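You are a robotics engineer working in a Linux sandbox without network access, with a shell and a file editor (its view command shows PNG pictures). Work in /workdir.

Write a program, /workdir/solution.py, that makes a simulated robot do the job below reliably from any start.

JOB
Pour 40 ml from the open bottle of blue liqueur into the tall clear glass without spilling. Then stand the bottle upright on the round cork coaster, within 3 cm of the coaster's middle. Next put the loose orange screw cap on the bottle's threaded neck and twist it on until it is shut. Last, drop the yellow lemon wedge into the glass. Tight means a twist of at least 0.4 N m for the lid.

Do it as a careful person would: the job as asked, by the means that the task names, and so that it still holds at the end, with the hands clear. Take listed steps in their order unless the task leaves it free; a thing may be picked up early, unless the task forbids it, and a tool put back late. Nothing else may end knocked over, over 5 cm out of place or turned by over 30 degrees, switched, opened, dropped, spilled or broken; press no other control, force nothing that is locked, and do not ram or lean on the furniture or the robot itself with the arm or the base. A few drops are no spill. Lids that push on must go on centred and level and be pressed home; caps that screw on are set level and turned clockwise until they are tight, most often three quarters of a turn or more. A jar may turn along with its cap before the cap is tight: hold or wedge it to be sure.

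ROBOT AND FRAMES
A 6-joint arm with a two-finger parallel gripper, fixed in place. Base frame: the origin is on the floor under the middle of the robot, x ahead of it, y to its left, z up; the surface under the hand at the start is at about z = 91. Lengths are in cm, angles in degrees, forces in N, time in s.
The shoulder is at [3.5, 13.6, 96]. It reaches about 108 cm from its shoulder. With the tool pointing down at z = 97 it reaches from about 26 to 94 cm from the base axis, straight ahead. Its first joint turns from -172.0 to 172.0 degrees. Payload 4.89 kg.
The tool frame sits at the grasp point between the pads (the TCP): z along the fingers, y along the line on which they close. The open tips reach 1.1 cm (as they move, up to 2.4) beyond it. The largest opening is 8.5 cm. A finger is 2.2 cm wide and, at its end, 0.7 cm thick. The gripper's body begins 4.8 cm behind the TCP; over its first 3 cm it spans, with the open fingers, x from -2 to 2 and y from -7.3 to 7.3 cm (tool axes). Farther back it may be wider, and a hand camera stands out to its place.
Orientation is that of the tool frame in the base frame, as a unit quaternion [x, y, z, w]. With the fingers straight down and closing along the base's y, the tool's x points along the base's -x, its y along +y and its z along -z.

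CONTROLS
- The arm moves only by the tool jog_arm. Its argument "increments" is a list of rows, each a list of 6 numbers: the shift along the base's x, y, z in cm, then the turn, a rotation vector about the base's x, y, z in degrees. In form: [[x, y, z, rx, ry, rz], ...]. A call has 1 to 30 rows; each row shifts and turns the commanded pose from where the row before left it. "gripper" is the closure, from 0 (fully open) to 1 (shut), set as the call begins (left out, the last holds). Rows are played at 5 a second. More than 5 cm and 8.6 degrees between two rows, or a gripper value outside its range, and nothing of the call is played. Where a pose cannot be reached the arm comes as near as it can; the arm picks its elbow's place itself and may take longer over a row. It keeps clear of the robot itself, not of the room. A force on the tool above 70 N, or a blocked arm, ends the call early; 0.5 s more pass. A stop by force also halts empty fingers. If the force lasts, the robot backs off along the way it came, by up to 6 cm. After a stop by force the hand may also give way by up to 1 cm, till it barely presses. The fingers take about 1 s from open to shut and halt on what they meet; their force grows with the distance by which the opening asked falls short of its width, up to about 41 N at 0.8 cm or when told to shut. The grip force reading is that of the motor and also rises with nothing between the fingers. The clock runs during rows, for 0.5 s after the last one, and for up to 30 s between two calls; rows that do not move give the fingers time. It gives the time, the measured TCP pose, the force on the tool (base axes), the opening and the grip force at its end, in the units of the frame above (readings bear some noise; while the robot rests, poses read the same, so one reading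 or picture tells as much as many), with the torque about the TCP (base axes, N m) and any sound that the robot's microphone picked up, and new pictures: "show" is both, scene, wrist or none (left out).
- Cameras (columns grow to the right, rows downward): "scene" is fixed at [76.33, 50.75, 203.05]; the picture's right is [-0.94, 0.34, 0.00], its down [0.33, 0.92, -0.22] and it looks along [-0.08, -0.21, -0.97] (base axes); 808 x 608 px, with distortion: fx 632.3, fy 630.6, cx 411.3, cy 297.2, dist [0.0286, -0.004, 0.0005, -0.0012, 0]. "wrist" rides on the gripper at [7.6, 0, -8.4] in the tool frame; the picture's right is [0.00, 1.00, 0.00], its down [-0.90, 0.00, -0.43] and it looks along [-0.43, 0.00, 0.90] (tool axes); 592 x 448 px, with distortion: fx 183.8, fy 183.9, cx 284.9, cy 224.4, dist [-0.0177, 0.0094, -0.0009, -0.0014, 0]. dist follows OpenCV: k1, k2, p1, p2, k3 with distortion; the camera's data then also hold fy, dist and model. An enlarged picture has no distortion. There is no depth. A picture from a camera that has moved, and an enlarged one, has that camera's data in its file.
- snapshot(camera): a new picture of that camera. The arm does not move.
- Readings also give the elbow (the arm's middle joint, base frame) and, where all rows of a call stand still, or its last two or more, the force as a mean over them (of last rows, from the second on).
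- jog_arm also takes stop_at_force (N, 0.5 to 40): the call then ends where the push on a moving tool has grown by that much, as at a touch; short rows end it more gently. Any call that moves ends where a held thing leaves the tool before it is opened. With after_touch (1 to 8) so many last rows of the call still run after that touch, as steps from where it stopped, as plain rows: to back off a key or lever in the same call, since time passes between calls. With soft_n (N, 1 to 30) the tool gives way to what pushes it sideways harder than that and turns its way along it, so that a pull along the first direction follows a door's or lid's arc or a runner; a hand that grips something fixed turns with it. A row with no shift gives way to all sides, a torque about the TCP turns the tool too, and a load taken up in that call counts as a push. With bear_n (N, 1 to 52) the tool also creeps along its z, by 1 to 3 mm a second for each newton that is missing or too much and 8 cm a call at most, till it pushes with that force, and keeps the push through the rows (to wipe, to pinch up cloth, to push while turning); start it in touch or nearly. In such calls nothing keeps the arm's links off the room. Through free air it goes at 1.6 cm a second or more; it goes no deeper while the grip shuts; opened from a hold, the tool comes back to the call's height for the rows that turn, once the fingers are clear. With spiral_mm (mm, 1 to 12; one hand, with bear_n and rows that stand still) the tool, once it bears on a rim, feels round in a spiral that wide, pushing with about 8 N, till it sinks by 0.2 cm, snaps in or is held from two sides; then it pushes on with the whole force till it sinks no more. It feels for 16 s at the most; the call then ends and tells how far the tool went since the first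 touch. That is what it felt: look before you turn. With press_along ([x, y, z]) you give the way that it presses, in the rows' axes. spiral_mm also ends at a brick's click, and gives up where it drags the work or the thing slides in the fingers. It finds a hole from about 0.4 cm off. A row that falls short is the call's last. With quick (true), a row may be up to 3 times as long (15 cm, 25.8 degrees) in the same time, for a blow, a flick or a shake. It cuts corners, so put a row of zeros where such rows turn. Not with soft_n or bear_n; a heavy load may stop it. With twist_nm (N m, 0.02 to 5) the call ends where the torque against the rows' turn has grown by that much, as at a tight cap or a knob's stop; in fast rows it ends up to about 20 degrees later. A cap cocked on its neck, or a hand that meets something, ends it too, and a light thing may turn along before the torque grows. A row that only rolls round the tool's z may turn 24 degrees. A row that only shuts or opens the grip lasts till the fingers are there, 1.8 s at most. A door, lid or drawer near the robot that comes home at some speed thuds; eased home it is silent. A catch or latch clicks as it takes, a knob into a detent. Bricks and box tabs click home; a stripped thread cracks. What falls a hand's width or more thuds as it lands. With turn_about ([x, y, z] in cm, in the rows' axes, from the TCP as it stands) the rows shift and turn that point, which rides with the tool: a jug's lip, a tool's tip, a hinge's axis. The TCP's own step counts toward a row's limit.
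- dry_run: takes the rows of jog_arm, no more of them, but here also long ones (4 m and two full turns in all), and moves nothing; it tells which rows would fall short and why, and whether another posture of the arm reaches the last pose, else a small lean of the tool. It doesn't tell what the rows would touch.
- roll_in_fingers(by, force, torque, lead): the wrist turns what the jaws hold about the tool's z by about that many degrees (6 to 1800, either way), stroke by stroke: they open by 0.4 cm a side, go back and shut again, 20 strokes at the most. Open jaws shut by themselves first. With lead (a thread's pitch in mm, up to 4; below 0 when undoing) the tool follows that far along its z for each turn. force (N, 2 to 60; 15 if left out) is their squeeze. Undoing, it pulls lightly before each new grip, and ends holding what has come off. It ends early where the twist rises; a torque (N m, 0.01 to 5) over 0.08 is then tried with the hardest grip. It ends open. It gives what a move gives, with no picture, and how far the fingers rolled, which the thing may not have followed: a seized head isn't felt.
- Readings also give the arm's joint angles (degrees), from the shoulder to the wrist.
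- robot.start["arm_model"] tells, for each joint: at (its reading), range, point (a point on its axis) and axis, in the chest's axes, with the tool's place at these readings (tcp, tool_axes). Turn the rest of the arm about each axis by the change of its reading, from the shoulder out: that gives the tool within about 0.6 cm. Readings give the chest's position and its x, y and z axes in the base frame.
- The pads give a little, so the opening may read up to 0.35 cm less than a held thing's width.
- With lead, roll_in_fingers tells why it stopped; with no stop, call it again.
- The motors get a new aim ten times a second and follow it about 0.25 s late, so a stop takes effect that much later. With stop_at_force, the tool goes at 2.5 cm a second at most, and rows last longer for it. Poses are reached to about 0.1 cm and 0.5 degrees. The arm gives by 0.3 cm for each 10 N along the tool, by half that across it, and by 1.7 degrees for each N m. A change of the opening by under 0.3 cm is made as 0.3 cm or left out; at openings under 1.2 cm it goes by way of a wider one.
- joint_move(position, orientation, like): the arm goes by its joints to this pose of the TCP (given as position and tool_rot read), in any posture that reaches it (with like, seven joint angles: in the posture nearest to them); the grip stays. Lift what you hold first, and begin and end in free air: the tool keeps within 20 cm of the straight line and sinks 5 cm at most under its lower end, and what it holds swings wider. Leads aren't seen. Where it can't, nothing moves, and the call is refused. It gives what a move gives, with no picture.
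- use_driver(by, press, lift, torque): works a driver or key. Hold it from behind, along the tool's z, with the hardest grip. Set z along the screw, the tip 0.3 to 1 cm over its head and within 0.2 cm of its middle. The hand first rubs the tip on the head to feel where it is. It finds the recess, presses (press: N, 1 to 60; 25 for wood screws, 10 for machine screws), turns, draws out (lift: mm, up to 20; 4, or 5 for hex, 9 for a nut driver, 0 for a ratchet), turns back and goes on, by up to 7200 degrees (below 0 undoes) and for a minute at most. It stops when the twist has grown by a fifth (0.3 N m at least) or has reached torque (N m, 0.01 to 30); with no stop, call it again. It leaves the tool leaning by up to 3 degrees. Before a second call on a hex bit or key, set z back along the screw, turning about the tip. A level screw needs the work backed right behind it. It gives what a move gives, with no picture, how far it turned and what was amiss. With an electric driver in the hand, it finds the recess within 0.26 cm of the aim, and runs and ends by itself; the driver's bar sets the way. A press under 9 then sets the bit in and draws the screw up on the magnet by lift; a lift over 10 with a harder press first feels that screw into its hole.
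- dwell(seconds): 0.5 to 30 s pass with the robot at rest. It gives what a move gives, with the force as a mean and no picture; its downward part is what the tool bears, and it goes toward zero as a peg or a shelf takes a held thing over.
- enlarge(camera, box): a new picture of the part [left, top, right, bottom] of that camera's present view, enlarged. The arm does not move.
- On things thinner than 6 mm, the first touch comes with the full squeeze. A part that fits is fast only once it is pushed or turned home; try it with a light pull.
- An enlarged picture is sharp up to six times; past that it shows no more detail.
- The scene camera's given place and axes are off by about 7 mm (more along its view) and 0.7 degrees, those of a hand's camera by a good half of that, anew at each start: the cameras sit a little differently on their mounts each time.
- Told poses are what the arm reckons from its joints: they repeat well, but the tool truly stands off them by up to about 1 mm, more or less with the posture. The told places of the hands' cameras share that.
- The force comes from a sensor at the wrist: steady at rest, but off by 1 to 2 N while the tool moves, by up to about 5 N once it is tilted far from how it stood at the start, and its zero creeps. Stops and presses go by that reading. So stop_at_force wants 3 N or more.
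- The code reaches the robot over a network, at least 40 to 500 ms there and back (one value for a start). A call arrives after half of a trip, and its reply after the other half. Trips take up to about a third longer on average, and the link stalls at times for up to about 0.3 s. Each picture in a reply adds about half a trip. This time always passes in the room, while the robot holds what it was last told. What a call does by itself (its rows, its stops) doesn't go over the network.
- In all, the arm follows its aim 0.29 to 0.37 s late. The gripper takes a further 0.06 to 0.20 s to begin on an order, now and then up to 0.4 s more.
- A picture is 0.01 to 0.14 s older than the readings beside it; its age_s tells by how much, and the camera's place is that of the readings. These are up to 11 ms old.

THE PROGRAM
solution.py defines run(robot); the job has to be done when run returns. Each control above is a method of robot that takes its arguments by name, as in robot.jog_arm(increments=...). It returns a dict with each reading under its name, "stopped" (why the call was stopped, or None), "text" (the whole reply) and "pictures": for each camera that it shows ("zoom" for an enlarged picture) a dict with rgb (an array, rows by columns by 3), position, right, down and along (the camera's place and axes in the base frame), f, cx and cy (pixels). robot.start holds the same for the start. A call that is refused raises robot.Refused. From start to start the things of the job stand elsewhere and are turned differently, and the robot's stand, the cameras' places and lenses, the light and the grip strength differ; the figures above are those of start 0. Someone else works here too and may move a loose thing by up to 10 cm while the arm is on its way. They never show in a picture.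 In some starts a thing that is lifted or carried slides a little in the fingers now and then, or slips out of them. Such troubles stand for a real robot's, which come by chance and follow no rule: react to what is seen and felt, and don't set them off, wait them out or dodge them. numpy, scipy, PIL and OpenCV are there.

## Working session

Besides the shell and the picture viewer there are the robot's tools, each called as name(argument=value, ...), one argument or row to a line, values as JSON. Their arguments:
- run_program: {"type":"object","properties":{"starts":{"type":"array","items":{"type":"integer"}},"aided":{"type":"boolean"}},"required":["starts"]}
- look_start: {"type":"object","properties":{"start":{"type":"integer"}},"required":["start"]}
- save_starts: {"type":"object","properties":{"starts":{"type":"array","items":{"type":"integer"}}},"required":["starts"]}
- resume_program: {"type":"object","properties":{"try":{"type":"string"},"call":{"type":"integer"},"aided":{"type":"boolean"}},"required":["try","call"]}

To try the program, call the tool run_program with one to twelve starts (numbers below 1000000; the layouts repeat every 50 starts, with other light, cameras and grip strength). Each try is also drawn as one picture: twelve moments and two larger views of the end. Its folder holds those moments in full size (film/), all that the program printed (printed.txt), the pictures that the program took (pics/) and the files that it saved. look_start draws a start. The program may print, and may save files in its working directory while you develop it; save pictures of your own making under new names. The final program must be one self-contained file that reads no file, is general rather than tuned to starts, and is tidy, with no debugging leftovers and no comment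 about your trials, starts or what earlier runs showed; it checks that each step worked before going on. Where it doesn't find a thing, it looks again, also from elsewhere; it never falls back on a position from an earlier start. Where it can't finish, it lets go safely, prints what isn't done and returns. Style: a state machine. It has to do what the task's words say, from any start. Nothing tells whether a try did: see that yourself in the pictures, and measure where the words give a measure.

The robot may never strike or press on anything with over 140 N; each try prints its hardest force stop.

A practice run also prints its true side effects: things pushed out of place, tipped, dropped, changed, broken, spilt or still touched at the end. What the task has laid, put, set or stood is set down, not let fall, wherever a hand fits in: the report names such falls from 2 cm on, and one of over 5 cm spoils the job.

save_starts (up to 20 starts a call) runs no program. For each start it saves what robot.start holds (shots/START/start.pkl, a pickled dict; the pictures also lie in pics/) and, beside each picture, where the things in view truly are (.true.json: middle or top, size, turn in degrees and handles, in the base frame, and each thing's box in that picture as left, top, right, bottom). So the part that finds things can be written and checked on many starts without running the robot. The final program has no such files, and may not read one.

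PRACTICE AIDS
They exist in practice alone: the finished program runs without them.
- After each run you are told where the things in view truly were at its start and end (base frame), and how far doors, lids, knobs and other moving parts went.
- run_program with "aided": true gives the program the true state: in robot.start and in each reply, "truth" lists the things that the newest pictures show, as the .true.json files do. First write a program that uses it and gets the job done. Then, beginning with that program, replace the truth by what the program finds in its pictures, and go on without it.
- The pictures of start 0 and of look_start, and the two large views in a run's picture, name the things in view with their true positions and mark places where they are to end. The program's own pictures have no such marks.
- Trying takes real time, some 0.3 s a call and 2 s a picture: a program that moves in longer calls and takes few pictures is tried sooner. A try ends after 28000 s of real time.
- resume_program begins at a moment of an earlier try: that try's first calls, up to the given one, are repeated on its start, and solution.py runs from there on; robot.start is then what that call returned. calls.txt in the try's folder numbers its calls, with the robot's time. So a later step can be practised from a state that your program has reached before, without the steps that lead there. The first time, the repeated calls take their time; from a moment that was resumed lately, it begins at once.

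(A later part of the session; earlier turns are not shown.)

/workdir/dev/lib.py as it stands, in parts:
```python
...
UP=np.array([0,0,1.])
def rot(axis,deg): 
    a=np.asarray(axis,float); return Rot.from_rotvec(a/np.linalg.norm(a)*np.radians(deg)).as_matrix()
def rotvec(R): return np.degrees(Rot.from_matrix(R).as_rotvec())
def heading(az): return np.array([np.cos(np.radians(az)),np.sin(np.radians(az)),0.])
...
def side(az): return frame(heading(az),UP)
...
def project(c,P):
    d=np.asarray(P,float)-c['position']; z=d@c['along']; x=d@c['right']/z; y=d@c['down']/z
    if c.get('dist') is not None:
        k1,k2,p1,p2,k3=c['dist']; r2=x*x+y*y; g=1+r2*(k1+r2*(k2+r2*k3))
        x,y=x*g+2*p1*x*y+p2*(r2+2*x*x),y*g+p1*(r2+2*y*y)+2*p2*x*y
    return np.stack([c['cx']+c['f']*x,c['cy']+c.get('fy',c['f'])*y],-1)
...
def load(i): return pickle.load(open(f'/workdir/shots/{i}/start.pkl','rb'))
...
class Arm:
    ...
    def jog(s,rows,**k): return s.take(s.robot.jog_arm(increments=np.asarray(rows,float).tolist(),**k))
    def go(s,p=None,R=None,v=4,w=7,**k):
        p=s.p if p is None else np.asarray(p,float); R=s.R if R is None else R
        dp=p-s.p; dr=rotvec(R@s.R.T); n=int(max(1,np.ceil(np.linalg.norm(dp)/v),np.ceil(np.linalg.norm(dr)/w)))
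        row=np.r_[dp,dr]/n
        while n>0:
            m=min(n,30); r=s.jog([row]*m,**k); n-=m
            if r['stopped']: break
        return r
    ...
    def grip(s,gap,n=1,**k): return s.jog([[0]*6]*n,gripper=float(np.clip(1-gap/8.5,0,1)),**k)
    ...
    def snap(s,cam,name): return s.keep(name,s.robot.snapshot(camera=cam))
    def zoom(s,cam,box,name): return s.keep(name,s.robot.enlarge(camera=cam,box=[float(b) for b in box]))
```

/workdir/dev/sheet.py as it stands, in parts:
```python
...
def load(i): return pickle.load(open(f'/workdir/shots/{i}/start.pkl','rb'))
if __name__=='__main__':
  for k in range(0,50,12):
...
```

```bash
cd /workdir/runs/005_start0; ls . pics film; head -c 3500 printed.txt; cat calls.txt | cut -c1-200 | head -8; cat > /workdir/dev/mont.py <<'E'
import sys,cv2,numpy as np
def mont(ims,cols,h=None,out='/workdir/dev/m.jpg',labels=None):
    h=h or max(i.shape[0] for i in ims)
    ims=[cv2.resize(i,(int(round(i.shape[1]*h/i.shape[0])),h),interpolation=cv2.INTER_AREA if i.shape[0]>h else cv2.INTER_LINEAR) for i in ims]
    w=max(i.shape[1] for i in ims); ims=[np.pad(i,((0,0),(0,w-i.shape[1]),(0,0))) for i in ims]
    if labels:
        for i,l in zip(ims,labels): cv2.putText(i,str(l),(4,16),0,0.5,(0,255,0),1)
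    while len(ims)%cols: ims.append(np.zeros_like(ims[0]))
    cv2.imwrite(out,np.vstack([np.hstack(ims[k:k+cols]) for k in range(0,len(ims),cols)]),[1,92])
if __name__=='__main__':
    mont([cv2.imread(f) for f in sys.argv[3:]],int(sys.argv[1]),int(sys.argv[2]),labels=[f.split('/')[-1][:-4] for f in sys.argv[3:]])
E
python3 /workdir/dev/mont.py 3 448 $(ls pics/*.png | grep -v 000_)
```

```text
.:
calls.txt
film
film.png
pics
printed.txt
s0.pkl
solution.py
w0.pkl
w1.pkl
w2.pkl
w3.pkl
z0.pkl
z1.pkl
z2.pkl

film:
00_0s.png
01_6s.png
02_6s.png
03_7s.png
04_14s.png
05_14s.png
06_21s.png
07_21s.png
08_26s.png
09_31s.png
10_31s.png
11_34s.png

pics:
000_scene.json
000_scene.png
000_wrist.json
000_wrist.png
001_zoom.json
001_zoom.png
002_zoom.json
002_zoom.png
006_wrist.json
006_wrist.png
007_scene.json
007_scene.png
008_zoom.json
008_zoom.png
010_wrist.json
010_wrist.png
012_wrist.json
012_wrist.png
017_wrist.json
017_wrist.png
/workdir/runs/005_start0 ['Refused', 'start']
[{'name': 'blue curacao bottle', 'centre': [72.6, 54.7, 105.9], 'size': [7.4, 7.4, 29.8], 'yaw': 104.0, 'tilt': 0, 'foot_top_z': [91.0, 120.8]}, {'name': 'tall glass', 'centre': [84.8, 40.5, 98.5], 'size': [6.4, 6.2, 15.0], 'yaw': -53.0, 'tilt': 0, 'foot_top_z': [91.0, 106.0]}, {'name': 'coaster', 'centre': [70.2, 26.2, 91.3], 'size': [10.0, 10.0, 0.6], 'yaw': -139.0, 'tilt': 0, 'foot_top_z': [91.0, 91.6]}, {'name': 'lemon wedge', 'centre': [102.6, -4.5, 91.9], 'size': [4.8, 2.1, 1.8], 'yaw': 110.0, 'tilt': 0, 'foot_top_z': [91.0, 92.8]}]
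{'stopped': None, 'text': '4.04 times; it has an f, cx and cy of its own', '4.04 times; it has an f, cx and cy of its own': '', 'truth': [{'name': 'blue curacao bottle', 'centre': [72.6, 54.7, 105.9], 'size': [7.4, 7.4, 29.8], 'yaw': 104.0, 'tilt': 0, 'foot_top_z': [91.0, 120.8]}, {'name': 'tall glass', 'centre': [84.8, 40.5, 98.5], 'size': [6.4, 6.2, 15.0], 'yaw': -53.0, 'tilt': 0, 'foot_top_z': [91.0, 106.0]}, {'name': 'coaster', 'centre': [70.2, 26.2, 91.3], 'size': [10.0, 10.0, 0.6], 'yaw': -139.0, 'tilt': 0, 'foot_top_z': [91.0, 91.6]}, {'name': 'lemon wedge', 'centre': [102.6, -4.5, 91.9], 'size': [4.8, 2.1, 1.8], 'yaw': 110.0, 'tilt': 0, 'foot_top_z': [91.0, 92.8]}], 'pictures': {'zoom': {'position': array([ 76.33,  50.75, 203.05]), 'right': array([-0.94,  0.34,  0.  ]), 'down': array([ 0.33,  0.92, -0.22]), 'along': array([-0.08, -0.21, -0.97]), 'f': 2556.8, 'cx': 449.3, 'cy': 516.0, 'age_s': 0.068, 'rgb': (609, 808, 3)}}}
time: 4.1
position: [54.92, 37.05, 131.03]
tool_rot: [0.654, 0.27, 0.653, -0.271]
ft_force: [0.6, 1.1, -0.6]
wrist_torque: [-0.09, -0.3, -0.11]
finger_gap: 8.51
grasp_force: 0.0
joint angles: [11.2, -5.5, 0.0, 91.5, -4.0, -56.3, 0.2]
elbow: [1.89, -0.11, 138.31]
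chest position: [-0.0, 0.01, 95.99]
chest axes: [[1.0, 0.0, 0.0], [0.0, 1.0, 0.0], [0.0, 0.0, 1.0]]
time: 6.4
position: [54.85, 37.07, 103.0]
tool_rot: [0.653, 0.269, 0.654, -0.271]
ft_force: [0.8, 0.3, 0.0]
wrist_torque: [-0.13, -0.25, 0.0]
finger_gap: 8.51
grasp_force: 0.0
joint angles: [11.3, 6.8, 0.0, 123.3, 40.2, -56.3, 0.2]
elbow: [10.8, 1.71, 138.22]
joints allow a turn about the tool's z of: [170.0, -170.0]
chest position: [-0.0, 0.01, 95.99]
chest axes: [[1.0, 0.0, 0.0], [0.0, 1.0, 0.0], [0.0, 0.0, 1.0]]
{'zoom': {'position': array([ 48.9 ,  31.14, 110.63]), 'right': array([ 0.71, -0.71, -0.  ]), 'down': array([-0.31, -0.3 , -0.9 ]), 'along': array([ 0.64,  0.64, -0.43]), 'f': 274.8, 'cx': 272.3, 'cy': 335.9, 'age_s': 0.072, 'rgb': (450, 592, 3)}}
time: 14.2
position: [72.66, 54.74, 103.03]
tool_rot: [0.655, 0.271, 0.651, -0.271]
ft_force: [0.2, 0.7, -1.2]
mean force: [0.22, 0.71, -0.95]
wrist_torque: [-0.01, -0.39, -0.13]
finger_gap: 8.51
grasp_force: 0.0
joint angles: [24.8, 36.8, 0.0, 78.8, 25.3, -69.7, 0.0]
elbow: [28.81, 11.3, 130.09]
chest position: [-0.0, 0.01, 95.99]
chest axes: [[1.0, 0.0, 0.0], [0.0, 1.0, 0.0], [0.0, 0.0, 1.0]]
time: 16.1
position: [72.68, 54.72, 103.04]
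tool_rot: [0.654, 0.269, 0.653, -0.272]
ft_force: [0.3, 0.3, -0.7]
mean force: [0.45, 0.49, -0.74]
wrist_torque: [-0.11, -0.35, -0.03]
finger_gap: 7.33
grasp_force: 39.9
joint angles: [24.7, 36.8, 0.0, 79.0, 25.7, -69.7, 0.2]
elbow: [28.81, 11.3, 130.09]
joints allow a turn about the tool's z of: [170.0, -170.0]
chest position: [-0.0, 0.01, 95.99]
chest axes: [[1.0, 0.0, 0.0], [0.0, 1.0, 0.0], [0.0, 0.0, 1.0]]
time: 17.8
position: [72.69, 54.77, 107.95]
tool_rot: [0.654, 0.27, 0.653, -0.1 0.1 s enlarge
2 0.2 s enlarge
3 4.1 s joint_move
4 6.4 s jog_arm
5 6.5 s snapshot
6 6.6 s snapshot
7 6.8 s enlarge
8 8.4 s jog_arm
```

View /workdir/dev/m.jpg

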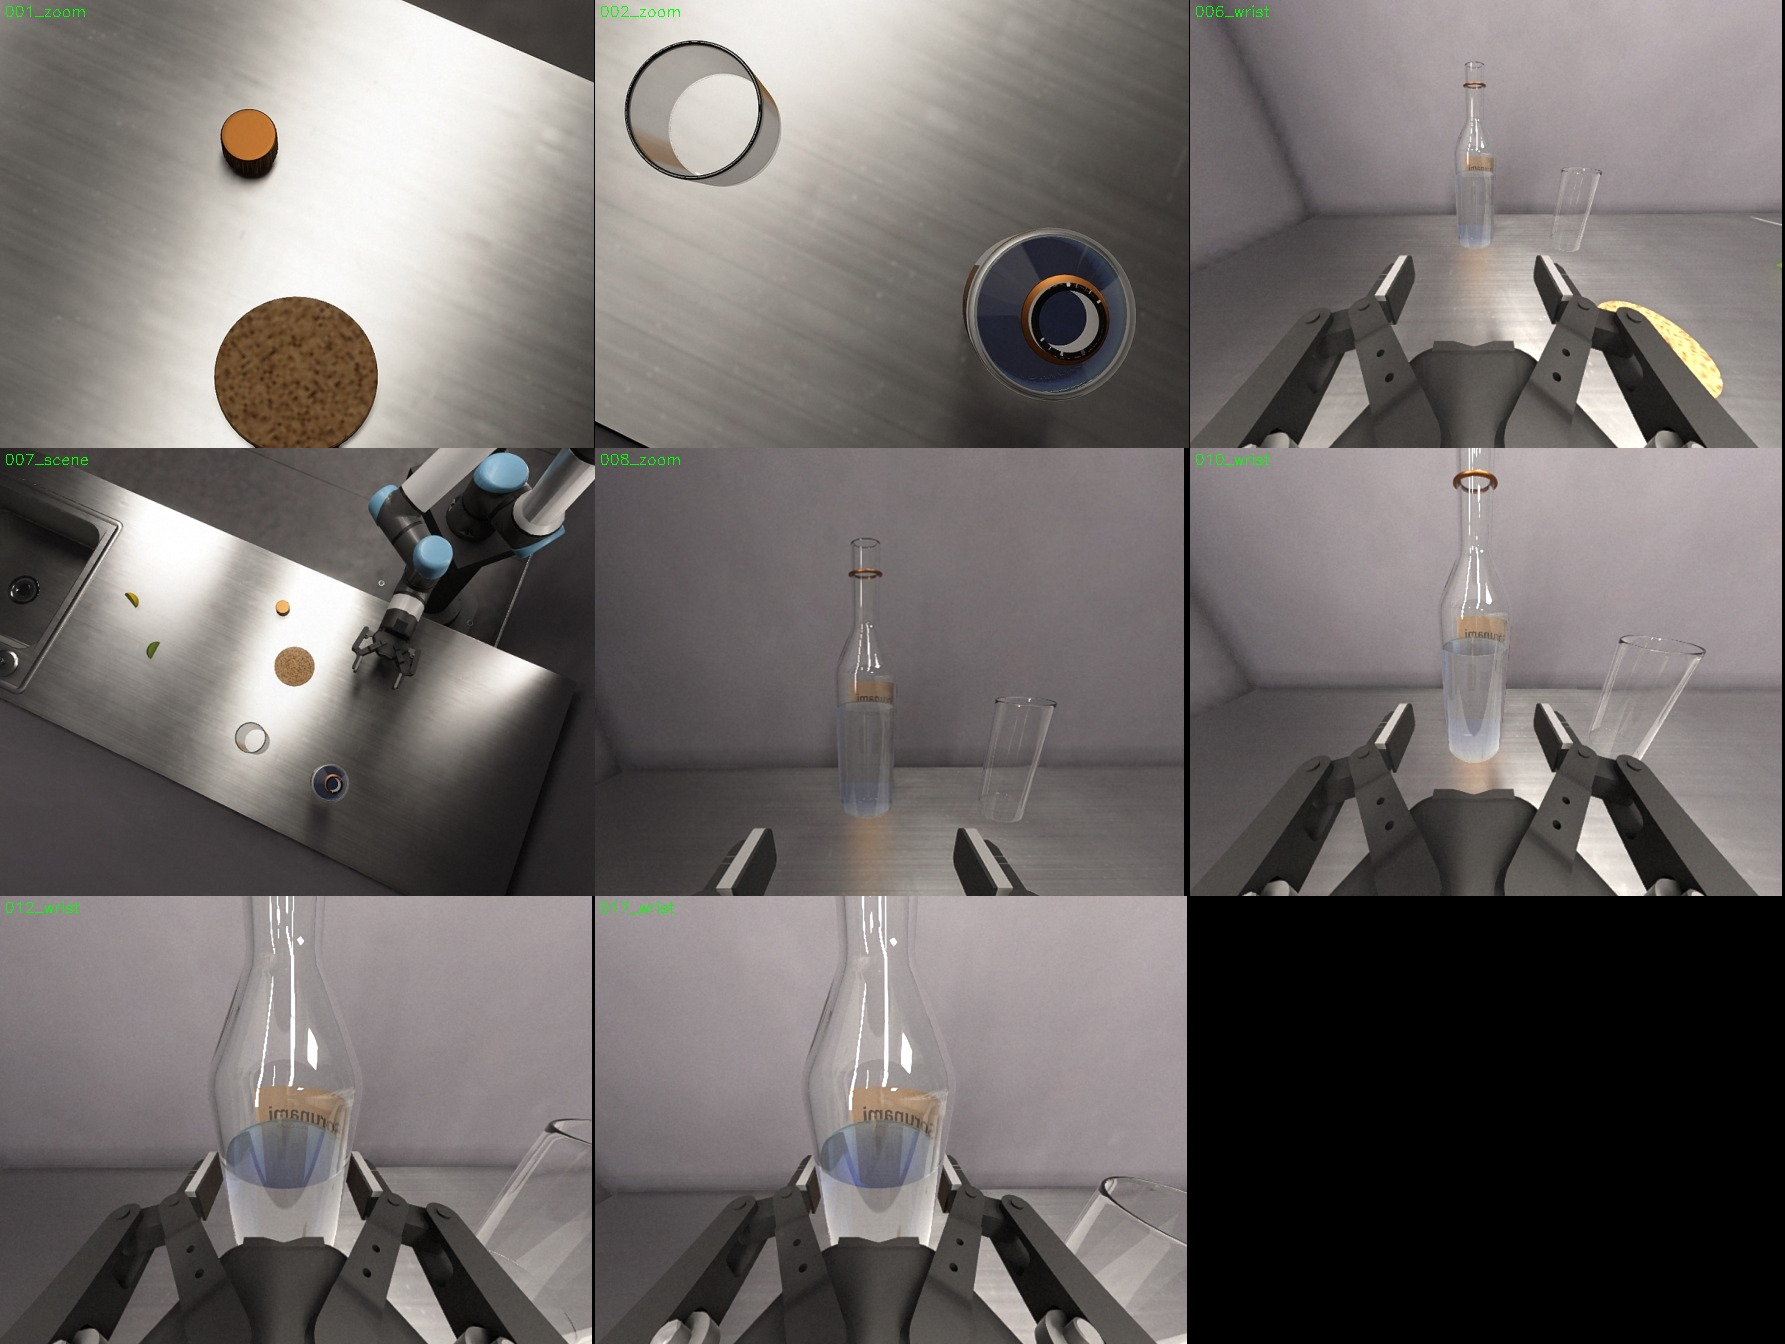

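```bash
cd /workdir; cat runs/005_start0/calls.txt | tr '\n' ';'; cat > solution.py <<'E'
import sys,os; sys.path.insert(0,'/workdir/dev')
from lib import *
def run(robot):
    A=Arm(robot)
    G=np.array([84.8,40.5,91]); h=heading(45); y=heading(-45)
    lip=np.array([17.8,1.2,0])
    def at(th,dz=2.0):
        R=side(45)@rot(UP,th); return G+UP*(15+dz)-y*0.8-R@lip,R
    def weigh(s=2):
        r=robot.dwell(seconds=s); return r['mean force']+r['wrist_torque']+[r['time']]
    A.go(A.p+UP*2)
    for th,dz in((30,14),(60,7),(75,3)):
        r=A.go(*at(th,dz),w=4); print(th,r['position'],r['stopped'])
    for i in range(8): print('ref',weigh(3))
    A.snap('wrist','w75'); A.snap('scene','s75')
    w0=weigh(3)[2]
    for th in np.arange(78,92,0.5):
        r=A.go(*at(th),w=1); R=A.R
        w=weigh(1); print(th,round(np.degrees(np.arccos(R[2,0])),2),w,[l for l in r['text'].split('\n') if 'sound' in l])
        if w[2]-w0>0.2:
            A.zoom('scene',[280,345,410,443],'zs%.1f'%th); A.snap('wrist','wp')
            for i in range(3): print('   ',weigh(1))
            break
    A.go(*at(75,3),w=3)
    for i in range(4): print('ref',weigh(3))
    for th,dz in((60,7),(30,14)):
        r=A.go(*at(th,dz),w=4)
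    A.go(G-y*14+h*0+UP*19,side(45))
    A.go(G-y*14-h*8+UP*14,side(45))
    r=A.snap('wrist','wg'); print(r.get('truth'))
    c=r['pictures']['wrist']; u,v=project(c,G+UP*2); print(u,v)
    A.zoom('wrist',[u-50,v-38,u+50,v+38],'zg')
    A.zoom('scene',[280,345,410,443],'zs')
    A.zoom('wrist',[200,170,380,310],'zb')
E
```

```text
1 0.1 s enlarge;2 0.2 s enlarge;3 4.1 s joint_move;4 6.4 s jog_arm;5 6.5 s snapshot;6 6.6 s snapshot;7 6.8 s enlarge;8 8.4 s jog_arm;9 8.4 s snapshot;10 11.4 s jog_arm;11 11.5 s snapshot;12 14.2 s dwell;13 16.1 s jog_arm;14 17.8 s jog_arm;15 17.9 s snapshot;16 20.6 s dwell;17 23.1 s dwell;18 25.7 s dwell;19 28.3 s dwell;20 30.9 s dwell;21 33.5 s dwell;
```

resume_program(
  try="runs/005_start0",
  call=15,
  aided=true,
)

```text
start 0: the program ran to its end; ended at 91 s after 37 calls; force stops 0; side effects: spare blue is still touched; picture: runs/006_start0/film.png
truly, at the start (base frame, cm): blue curacao bottle middle [72.6, 54.7, 105.9], turned 104.0 degrees; tall glass middle [84.8, 40.5, 98.5], turned -53.0 degrees; coaster middle [70.2, 26.2, 91.3], turned -139.0 degrees; lemon wedge middle [102.6, -4.5, 91.9], turned 110.0 degrees
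truly, at the end (base frame, cm): blue curacao bottle middle [69.3, 44.7, 107.8], turned 104.0 degrees; tall glass middle [84.8, 40.5, 98.5], turned -53.0 degrees; coaster middle [70.2, 26.2, 91.3], turned -139.0 degrees; lemon wedge middle [102.6, -4.5, 91.9], turned 110.0 degrees; lid middle [67.9, 11.3, 92.2], turned -135.0 degrees
truly, parts that move: top bar sink unit drawer slides from 0 (shut) to 475 (open) mm: 0 at the start, 0 to 0 on the way, 0 at the end; second bar sink unit drawer slides from 0 (shut) to 475 (open) mm: 0 at the start, 0 to 0 on the way, 0 at the end
30 [77.23, 48.04, 105.22] None
60 [72.9, 52.41, 105.11] None
75 [71.87, 53.48, 105.57] None
ref [0.98, 0.47, -10.93, -0.15, -0.47, 0.0, 28.7]
ref [1.06, 0.49, -10.96, -0.15, -0.46, -0.02, 32.3]
ref [1.07, 0.51, -10.98, -0.16, -0.46, -0.03, 35.9]
ref [1.06, 0.54, -10.98, -0.14, -0.48, 0.0, 39.5]
ref [1.06, 0.52, -11.01, -0.14, -0.48, 0.01, 43.0]
ref [1.05, 0.51, -10.96, -0.15, -0.46, 0.01, 46.6]
ref [1.07, 0.51, -10.95, -0.16, -0.47, -0.01, 50.2]
ref [1.06, 0.51, -10.95, -0.15, -0.46, 0.01, 53.8]
78.0 78.16 [1.22, 0.62, -10.94, -0.19, -0.43, 0.02, 60.6] []
78.5 78.63 [0.85, 0.89, -10.74, -0.19, -0.45, -0.07, 63.1] []
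    [0.83, 0.9, -10.75, -0.19, -0.45, -0.08, 65.0]
    [0.84, 0.9, -10.77, -0.2, -0.44, -0.08, 66.6]
    [0.84, 0.91, -10.75, -0.19, -0.45, -0.07, 68.2]
ref [0.75, 1.09, -10.95, -0.18, -0.46, -0.09, 72.9]
ref [0.77, 1.09, -10.94, -0.19, -0.45, -0.11, 76.5]
ref [0.73, 1.08, -10.94, -0.19, -0.45, -0.11, 80.1]
ref [0.72, 1.07, -10.93, -0.19, -0.45, -0.09, 83.7]
[{'name': 'blue curacao bottle', 'centre': [69.3, 44.7, 107.8], 'size': [7.4, 7.4, 29.8], 'yaw': 104.0, 'tilt': 0, 'foot_top_z': [92.9, 122.8]}, {'name': 'tall glass', 'centre': [84.8, 40.5, 98.5], 'size': [6.4, 6.2, 15.0], 'yaw': -53.0, 'tilt': 0, 'foot_top_z': [91.0, 106.0]}, {'name': 'coaster', 'centre': [70.2, 26.2, 91.3], 'size': [10.0, 10.0, 0.6], 'yaw': -139.0, 'tilt': 0, 'foot_top_z': [91.0, 91.6]}, {'name': 'lemon wedge', 'centre': [102.6, -4.5, 91.9], 'size': [4.8, 2.1, 1.8], 'yaw': 110.0, 'tilt': 0, 'foot_top_z': [91.0, 92.8]}, {'name': 'lid', 'centre': [67.9, 11.3, 92.2], 'size': [3.5, 3.5, 2.4], 'yaw': -135.0, 'tilt': 0, 'foot_top_z': [91.0, 93.4]}]
393.6946552766598 307.12492282964683
```

```bash
cd /workdir; cat runs/006_start0/calls.txt | tr '\n' ';'; cat > solution.py <<'E'
import sys,os; sys.path.insert(0,'/workdir/dev')
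from lib import *
def run(robot):
    A=Arm(robot)
    G=np.array([84.8,40.5,91]); h=heading(45); y=heading(-45)
    lip=np.array([17.8,1.2,0])
    def at(th,dz=2.0):
        R=side(45)@rot(UP,th); return G+UP*(15+dz)-y*0.8-R@lip,R
    def weigh(s=2):
        r=robot.dwell(seconds=s); return r['mean force']+r['wrist_torque']+[r['time']]
    A.go(A.p+UP*2)
    for th,dz in((30,14),(60,7),(75,3),(80,2)):
        r=A.go(*at(th,dz),w=4); print(th,r['position'],r['stopped'])
    w0=weigh(3)[2]; cur=80; drop=0
    for th in np.arange(80.5,92,0.5):
        p0,R0=at(cur);p1,R1=at(th); cur=th
        r=A.jog([np.r_[p1-p0,rotvec(R1@R0.T)]]); R=A.R
        w=[weigh(1) for i in range(3)]; print(th,round(np.degrees(np.arccos(R[2,0])),2),r['ft_force'],[l for l in r['text'].split('\n') if 'sound' in l])
        for x in w: print('      ',x)
        if th>=83: A.zoom('scene',[280,345,410,443],'zs%.1f'%th)
        if w[2][2]-w0>0.55 or w[2][2]-w[0][2]>0.1:
            A.snap('wrist','wp')
            for i in range(8): print('   ',weigh(1))
            A.zoom('scene',[280,345,410,443],'zs%.1fb'%th)
            break
    A.go(*at(75,3),w=3)
    for i in range(2): print('ref',weigh(3))
    for th,dz in((60,7),(30,14)):
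        r=A.go(*at(th,dz),w=4)
    A.go(G-y*14+h*0+UP*19,side(45))
    A.go(G-y*14-h*8+UP*14,side(45))
    r=A.snap('wrist','wg')
    c=r['pictures']['wrist']; u,v=project(c,G+UP*2); print(u,v)
    A.zoom('wrist',[u-50,v-38,u+50,v+38],'zg')
    A.zoom('scene',[280,345,410,443],'zs')
    A.zoom('wrist',[200,170,380,310],'zb')
E
```

```text
1 0.1 s enlarge;2 0.2 s enlarge;3 4.1 s joint_move;4 6.4 s jog_arm;5 6.5 s snapshot;6 6.6 s snapshot;7 6.8 s enlarge;8 8.4 s jog_arm;9 8.4 s snapshot;10 11.4 s jog_arm;11 11.5 s snapshot;12 14.2 s dwell;13 16.1 s jog_arm;14 17.8 s jog_arm;15 17.9 s snapshot;16 18.9 s jog_arm;17 21.2 s jog_arm;18 23.6 s jog_arm;19 25.1 s jog_arm;20 28.7 s dwell;21 32.3 s dwell;22 35.9 s dwell;23 39.5 s dwell;24 43.0 s dwell;25 46.6 s dwell;26 50.2 s dwell;27 53.8 s dwell;28 53.9 s snapshot;29 54.0 s snapshot;30 57.7 s dwell;31 59.0 s jog_arm;32 60.6 s dwell;33 61.5 s jog_arm;34 63.1 s dwell;35 63.2 s enlarge;36 63.4 s snapshot;37 65.0 s dwell;38 66.6 s dwell;39 68.2 s dwell;40 69.3 s jog_arm;41 72.9 s dwell;42 76.5 s dwell;43 80.1 s dwell;44 83.7 s dwell;45 85.2 s jog_arm;46 87.5 s jog_arm;47 89.5 s jog_arm;48 90.9 s jog_arm;49 91.0 s snapshot;50 91.1 s enlarge;51 91.2 s enlarge;52 91.4 s enlarge;
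```

resume_program(
  try="runs/005_start0",
  call=15,
  aided=true,
)

```text
start 0: the program ran to its end; ended at 123 s after 77 calls; force stops 0; side effects: spare blue is still touched; picture: runs/007_start0/film.png
truly, at the start (base frame, cm): blue curacao bottle middle [72.6, 54.7, 105.9], turned 104.0 degrees; tall glass middle [84.8, 40.5, 98.5], turned -53.0 degrees; coaster middle [70.2, 26.2, 91.3], turned -139.0 degrees; lemon wedge middle [102.6, -4.5, 91.9], turned 110.0 degrees
truly, at the end (base frame, cm): blue curacao bottle middle [69.1, 44.7, 107.3], turned 99.0 degrees; tall glass middle [84.8, 40.5, 98.5], turned -53.0 degrees; coaster middle [70.2, 26.2, 91.3], turned -139.0 degrees; lemon wedge middle [102.6, -4.5, 91.9], turned 110.0 degrees; lid middle [67.9, 11.3, 92.2], turned -135.0 degrees
1.1, 0.8, -11.2] []
       [1.1, 0.86, -11.25, -0.13, -0.45, -0.03, 38.1]
       [1.11, 0.82, -11.25, -0.14, -0.45, -0.05, 39.7]
       [1.11, 0.82, -11.27, -0.13, -0.45, -0.07, 41.2]
81.5 81.72 [0.8, 0.6, -11.0] []
       [0.92, 0.7, -11.08, -0.15, -0.45, -0.09, 43.8]
       [0.92, 0.69, -11.06, -0.17, -0.43, -0.08, 45.4]
       [0.92, 0.69, -11.03, -0.15, -0.45, -0.08, 47.0]
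82.0 81.87 [0.9, 0.7, -11.1] []
       [0.84, 0.78, -11.17, -0.13, -0.47, -0.08, 49.5]
       [0.86, 0.78, -11.19, -0.13, -0.46, -0.09, 51.1]
       [0.84, 0.76, -11.19, -0.13, -0.46, -0.09, 52.7]
82.5 82.29 [0.7, 0.8, -11.0] []
       [0.69, 0.72, -11.11, -0.14, -0.45, -0.06, 55.2]
       [0.68, 0.73, -11.13, -0.14, -0.44, -0.08, 56.8]
       [0.7, 0.74, -11.09, -0.12, -0.46, -0.07, 58.4]
83.0 83.24 [1.1, 0.7, -11.3] []
       [1.07, 0.84, -11.2, -0.13, -0.45, -0.04, 60.9]
       [1.08, 0.84, -11.2, -0.14, -0.43, -0.07, 62.5]
       [1.06, 0.84, -11.23, -0.13, -0.44, -0.07, 64.1]
83.5 83.45 [1.1, 0.7, -11.3] []
       [1.1, 0.81, -11.22, -0.11, -0.45, -0.05, 66.8]
       [1.1, 0.82, -11.21, -0.13, -0.44, -0.03, 68.3]
       [1.1, 0.79, -11.23, -0.13, -0.43, -0.04, 69.9]
84.0 83.94 [0.9, 0.3, -11.3] []
       [0.97, 0.59, -11.23, -0.1, -0.46, -0.05, 72.6]
       [0.96, 0.57, -11.23, -0.14, -0.43, -0.02, 74.2]
       [0.97, 0.56, -11.23, -0.13, -0.43, -0.02, 75.8]
84.5 84.81 [1.0, 0.7, -11.1] []
       [0.94, 0.75, -11.21, -0.08, -0.45, -0.05, 78.4]
       [0.92, 0.72, -11.19, -0.11, -0.42, -0.03, 80.0]
       [0.91, 0.74, -11.16, -0.09, -0.43, -0.05, 81.6]
85.0 84.81 [0.7, 0.9, -11.3] []
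       [0.82, 0.88, -11.12, -0.11, -0.43, -0.08, 84.3]
       [0.82, 0.9, -11.09, -0.11, -0.42, -0.06, 85.8]
       [0.83, 0.87, -11.09, -0.1, -0.44, -0.07, 87.4]
85.5 85.71 [0.7, 0.7, -10.8] []
       [0.9, 0.73, -10.99, -0.07, -0.43, -0.05, 90.1]
       [0.87, 0.72, -10.89, -0.08, -0.43, -0.03, 91.7]
       [0.9, 0.74, -10.8, -0.09, -0.43, -0.05, 93.3]
    [0.89, 0.74, -10.71, -0.1, -0.41, -0.06, 95.2]
    [0.89, 0.73, -10.67, -0.09, -0.42, -0.02, 96.8]
    [0.9, 0.74, -10.64, -0.08, -0.44, -0.03, 98.4]
    [0.89, 0.75, -10.63, -0.12, -0.4, -0.04, 100.0]
    [0.89, 0.77, -10.62, -0.09, -0.41, -0.07, 101.6]
    [0.9, 0.73, -10.61, -0.08, -0.43, -0.07, 103.2]
    [0.89, 0.76, -10.61, -0.1, -0.42, -0.08, 104.8]
    [0.89, 0.77, -10.59, -0.1, -0.42, -0.04, 106.3]
ref [0.64, 0.96, -10.05, -0.2, -0.45, -0.1, 111.6]
ref [0.58, 0.98, -10.06, -0.22, -0.44, -0.12, 115.2]
394.3972046000488 307.98435020909864
```

```bash
cd /workdir/runs/007_start0; ls pics/*.png | tr '\n' ' '; python3 /workdir/dev/mont.py 3 448 $(ls pics/*.png | tail -9)
```

```text
pics/020_wrist.png pics/059_zoom.png pics/065_zoom.png pics/071_zoom.png pics/077_zoom.png pics/083_zoom.png pics/089_zoom.png pics/090_wrist.png pics/101_zoom.png pics/111_wrist.png pics/112_zoom.png pics/113_zoom.png pics/114_zoom.png 
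```

View /workdir/dev/m.jpg

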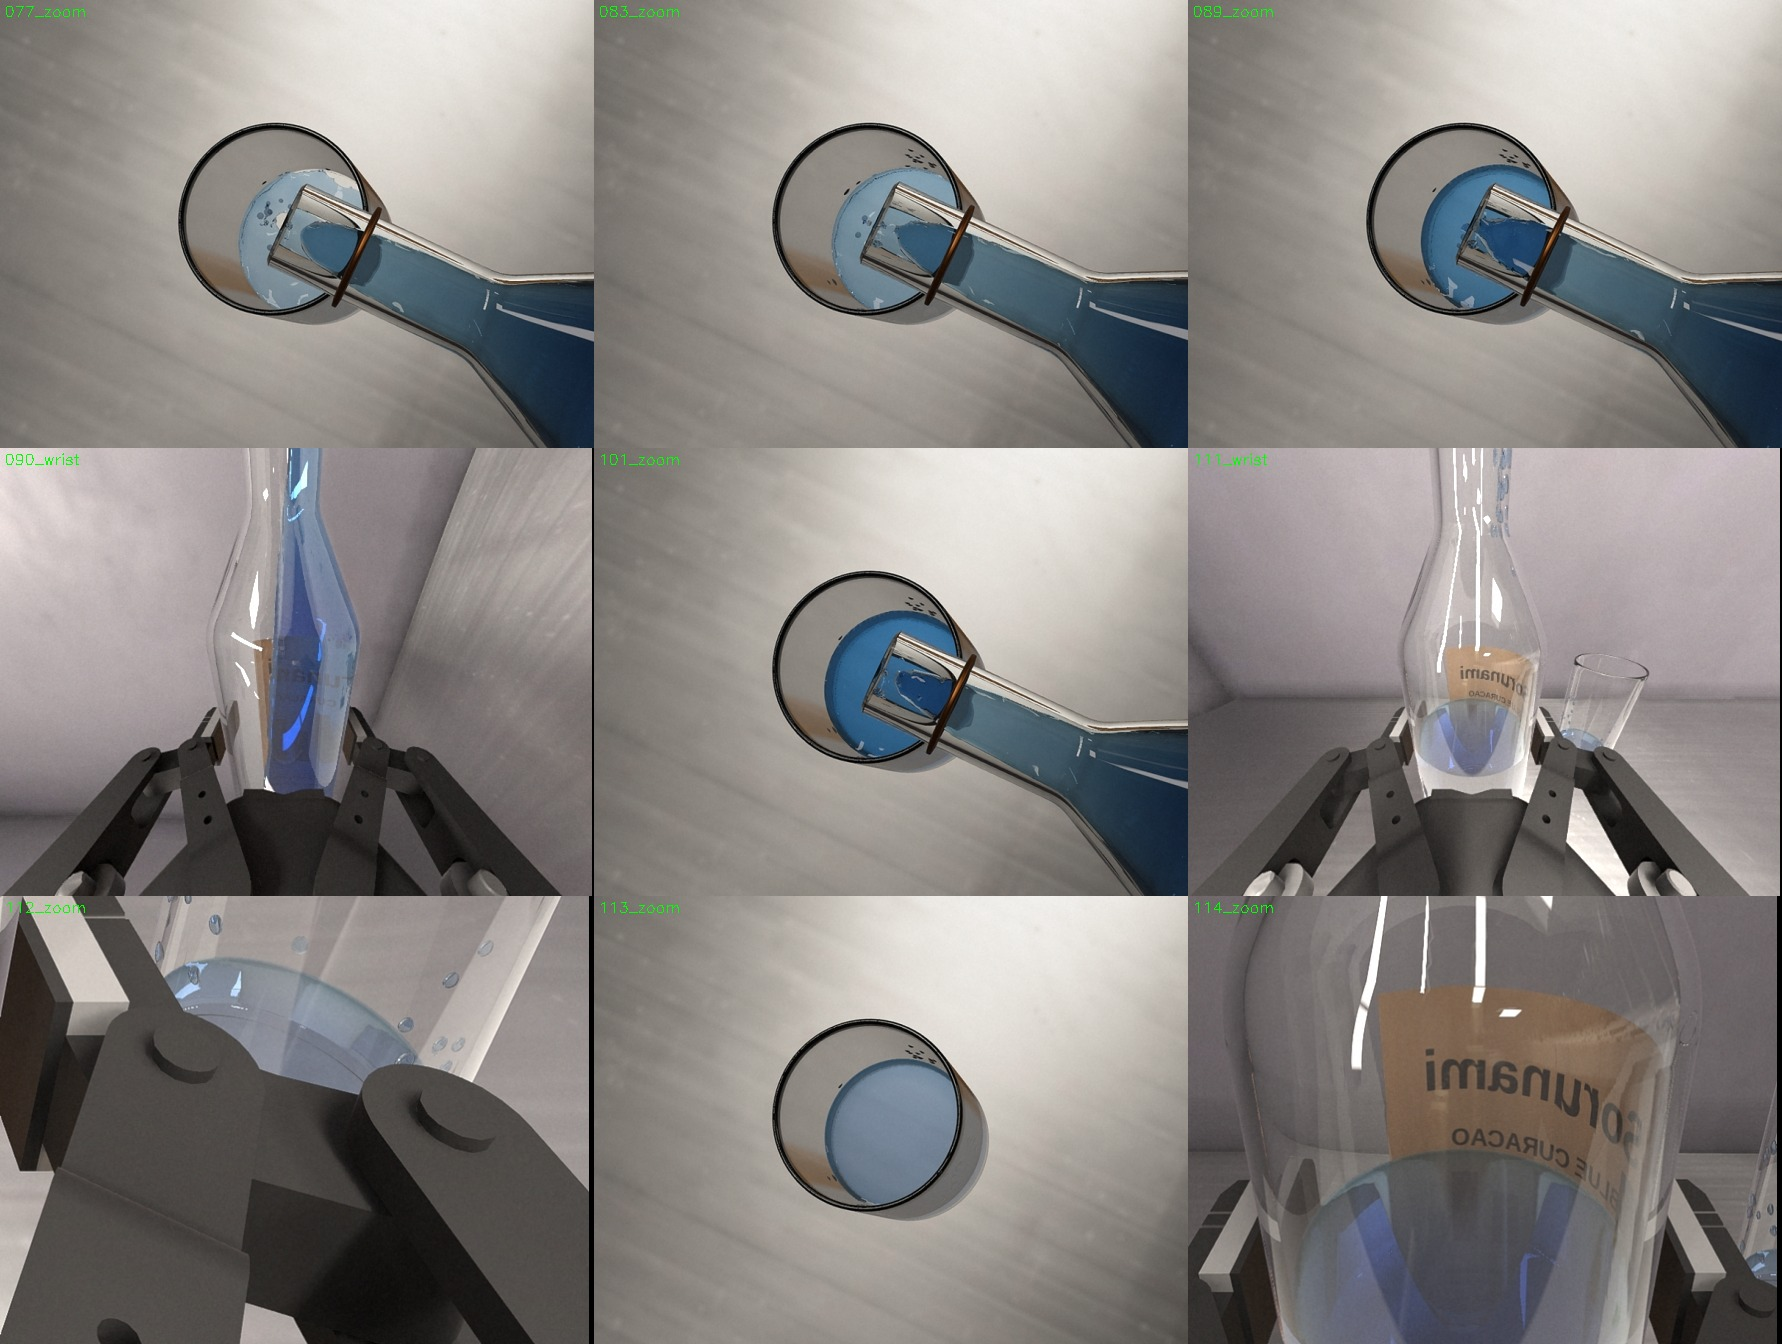

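```bash
cd /workdir; tail -3 runs/007_start0/calls.txt; cat > solution.py <<'E'
import sys,os; sys.path.insert(0,'/workdir/dev')
from lib import *
def run(robot):
    A=Arm(robot)
    G=np.array([84.8,40.5,91]); C=np.array([70.2,26.2,91.6]); h=heading(45); y=heading(-45)
    def look(name,P,w=50,full=True):
        r=A.snap('wrist','w'+name); c=r['pictures']['wrist']; u,v=project(c,P); print(name,u,v,A.p)
        A.zoom('wrist',[u-w,v-w*.757,u+w,v+w*.757],'z'+name)
    A.go(G-y*17-h*22+UP*14,side(45)); look('a',G+UP*2)
    A.go(G-y*17-h*15+UP*13,side(45)@rot(UP,65)); look('b',G+UP*2)
    A.go(G-y*17-h*15+UP*17,side(45))
    A.go(C+UP*17,side(45)); r=A.go(C+UP*11,v=0.4,stop_at_force=6); print(r['text'][:300])
    A.grip(8.5,3); A.go(A.p-h*10); look('c',C+UP*28,60)
    A.go(A.p+UP*19); look('d',C+UP*28,60)
    A.go(A.p-y*20)
    hh=heading(0)
    A.go(G-hh*15+UP*32,side(0))
    R=side(0)@rot(UP,90)
    A.go(G-hh*15+UP*32+heading(90)*8,R)
    A.go(G-hh*15+UP*8.5+heading(90)*8,R); look('e',G+UP*2); look('f',G+UP*8,110)
E
```

```text
90 122.6 s enlarge
91 122.7 s enlarge
92 122.8 s enlarge
```

resume_program(
  try="runs/007_start0",
  call=92,
  aided=true,
)

```text
start 0: the program crashed; ended at 140 s after 13 calls; force stops 0; side effects: none; picture: runs/008_start0/film.png
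truly, at the start (base frame, cm): blue curacao bottle middle [72.6, 54.7, 105.9], turned 104.0 degrees; tall glass middle [84.8, 40.5, 98.5], turned -53.0 degrees; coaster middle [70.2, 26.2, 91.3], turned -139.0 degrees; lemon wedge middle [102.6, -4.5, 91.9], turned 110.0 degrees
truly, at the end (base frame, cm): blue curacao bottle middle [70.3, 26.1, 106.5], turned 100.0 degrees; tall glass middle [84.8, 40.5, 98.5], turned -53.0 degrees; coaster middle [70.2, 26.2, 91.3], turned -139.0 degrees; lemon wedge middle [102.6, -4.5, 91.9], turned 110.0 degrees; lid middle [67.9, 11.3, 92.2], turned -135.0 degrees; lime wedge middle [101.9, 9.8, 91.9], turned -135.0 degrees
a 371.95601372284244 247.69698546234503 [ 57.21  36.99 105.01]
b 443.416615322423 107.2041124523573 [ 62.24  41.93 104.03]
time: 136.6
position: [70.22, 26.19, 103.76]
tool_rot: [0.652, 0.271, 0.656, -0.267]
ft_force: [0.7, 0.8, -8.5]
wrist_torque: [-0.08, -0.27, -0.09]
finger_gap: 7.3
grasp_force: 38.8
joint angles: [-5.2, 18.9, 0.0, 106.1, 35.4, -40.0, -0.2]
elbow: [19.79, -0.58, 136.2]
joints allow a turn about the t
c 285.5473718882955 12.110909433638454 [ 63.04  19.09 103.75]
Traceback (most recent call last):
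  File "solution.py", line 13, in run
    A.grip(8.5,3); A.go(A.p-h*10); look('c',C+UP*28,60)
                                   ~~~~^^^^^^^^^^^^^^^^
  File "solution.py", line 8, in look
    A.zoom('wrist',[u-w,v-w*.757,u+w,v+w*.757],'z'+name)
    ~~~~~~^^^^^^^^^^^^^^^^^^^^^^^^^^^^^^^^^^^^^^^^^^^^^^
  File "/workdir/dev/lib.py", line 88, in zoom
    def zoom(s,cam,box,name): return s.keep(name,s.robot.enlarge(camera=cam,box=[float(b) for b in box]))
                                                 ~~~~~~~~~~~~~~~^^^^^^^^^^^^^^^^^^^^^^^^^^^^^^^^^^^^^^^^
Refused: -33.30909056636155 is not a number from 0 to 448
```

```bash
cd /workdir; tail -3 runs/008_start0/calls.txt; python3 - <<'E'
s=open('dev/lib.py').read()
s+='''    def look(s,name,P,w=50,cam='wrist',full=False):
        c=s.camera(cam); u,v=project(c,P); H,W=c['rgb'].shape[:2]; hh=w*H/W
        u=np.clip(u,w,W-w); v=np.clip(v,hh,H-hh)
        if full: s.snap(cam,'w'+name)
        return s.zoom(cam,[u-w,v-hh,u+w,v+hh],'z'+name)
    def camera(s,cam):
        c=dict(START[cam])
        if cam=='wrist':
            c['position']=s.p+s.R@[7.6,0,-8.4]; c['right']=s.R[:,1]; c['down']=s.R@[-.9026,0,-.4305]; c['along']=s.R@[-.4305,0,.9026]
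        return c
START={}
def use(i): START.update(load(i%50)['pictures'])
'''
open('dev/lib.py','w').write(s)
E
cat > solution.py <<'E'
import sys,os; sys.path.insert(0,'/workdir/dev')
from lib import *
def run(robot):
    A=Arm(robot); use(0)
    G=np.array([84.8,40.5,91]); C=np.array([70.2,26.2,91.6]); h=heading(45); y=heading(-45)
    A.look('c',C+UP*14,150)
    A.go(A.p+UP*19); A.look('d',C+UP*28,60,full=True)
    A.go(A.p-y*20)
    hh=heading(0)
    A.go(G-hh*15+UP*32,side(0))
    R=side(0)@rot(UP,90)
    A.go(G-hh*15+UP*32+heading(90)*8,R)
    A.go(G-hh*15+UP*8.5+heading(90)*8,R); A.look('e',G+UP*2,full=True); A.look('f',G+UP*8,110)
E
```

```text
102 138.3 s jog_arm
103 139.7 s jog_arm
104 139.8 s snapshot
```

resume_program(
  try="runs/008_start0",
  call=104,
)

```text
start 0: the program ran to its end; ended at 152 s after 11 calls; force stops 0; side effects: none; picture: runs/009_start0/film.png
truly, at the start (base frame, cm): blue curacao bottle middle [72.6, 54.7, 105.9], turned 104.0 degrees; tall glass middle [84.8, 40.5, 98.5], turned -53.0 degrees; coaster middle [70.2, 26.2, 91.3], turned -139.0 degrees; lemon wedge middle [102.6, -4.5, 91.9], turned 110.0 degrees
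truly, at the end (base frame, cm): blue curacao bottle middle [70.3, 26.1, 106.5], turned 100.0 degrees; tall glass middle [84.8, 40.5, 98.5], turned -53.0 degrees; coaster middle [70.2, 26.2, 91.3], turned -139.0 degrees; lemon wedge middle [102.6, -4.5, 91.9], turned 110.0 degrees; lid middle [67.9, 11.3, 92.2], turned -135.0 degrees
```

```bash
cd /workdir/runs; python3 /workdir/dev/mont.py 3 448 $(ls 008_start0/pics/*.png | tail -5 | head -4) $(ls 009_start0/pics/*.png | tail -6 | sed 2d)
```

```text
(no output)
```

View /workdir/dev/m.jpg

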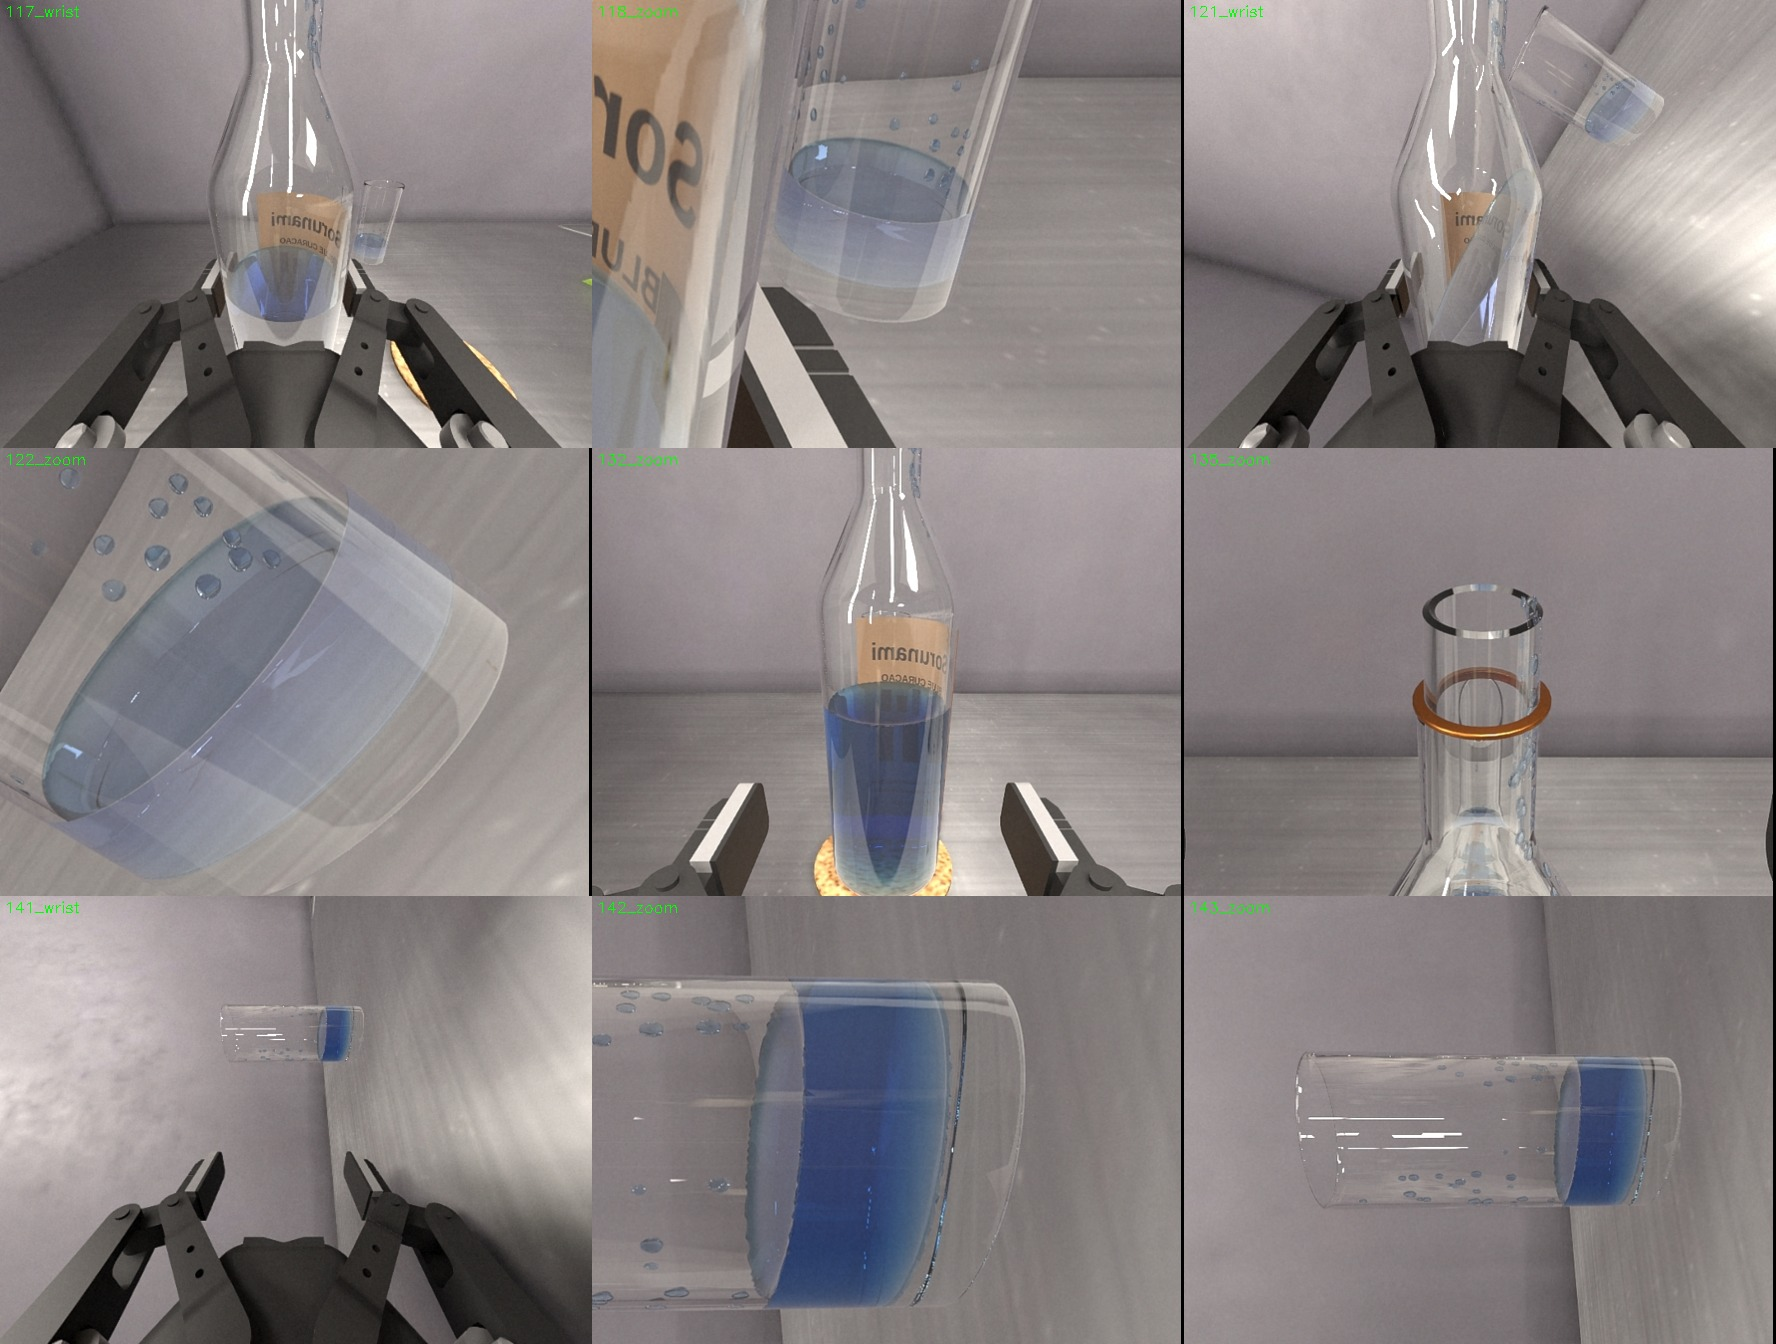

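```bash
cd /workdir; cat > solution.py <<'E'
import sys,os; sys.path.insert(0,'/workdir/dev')
from lib import *
def run(robot):
    A=Arm(robot); use(0)
    G=np.array([84.8,40.5,91]); C=np.array([70.2,26.2,91.6]); h=heading(45); y=heading(-45)
    A.look('c',C+UP*14,150)
    robot.dwell(seconds=3)
    A.look('c2',C+UP*14,150,full=True)
    robot.dwell(seconds=20)
    A.look('c3',C+UP*14,150)
    A.go(A.p-h*5)
    A.look('c4',C+UP*14,150)
E
```

```text
(no output)
```

resume_program(
  try="runs/008_start0",
  call=104,
  aided=true,
)

```text
start 0: the program ran to its end; ended at 166 s after 8 calls; force stops 0; side effects: none; picture: runs/010_start0/film.png
truly, at the start (base frame, cm): blue curacao bottle middle [72.6, 54.7, 105.9], turned 104.0 degrees; tall glass middle [84.8, 40.5, 98.5], turned -53.0 degrees; coaster middle [70.2, 26.2, 91.3], turned -139.0 degrees; lemon wedge middle [102.6, -4.5, 91.9], turned 110.0 degrees
truly, at the end (base frame, cm): blue curacao bottle middle [70.3, 26.1, 106.5], turned 100.0 degrees; tall glass middle [84.8, 40.5, 98.5], turned -53.0 degrees; coaster middle [70.2, 26.2, 91.3], turned -139.0 degrees; lemon wedge middle [102.6, -4.5, 91.9], turned 110.0 degrees; lid middle [67.9, 11.3, 92.2], turned -135.0 degrees; lime wedge middle [101.9, 9.8, 91.9], turned -135.0 degrees
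```

```bash
cd /workdir/runs; python3 /workdir/dev/mont.py 4 340 $(ls 008_start0/pics/*.png | tail -1) $(ls 010_start0/pics/*.png | tail -6) 009_start0/film/11*
```

```text
(no output)
```

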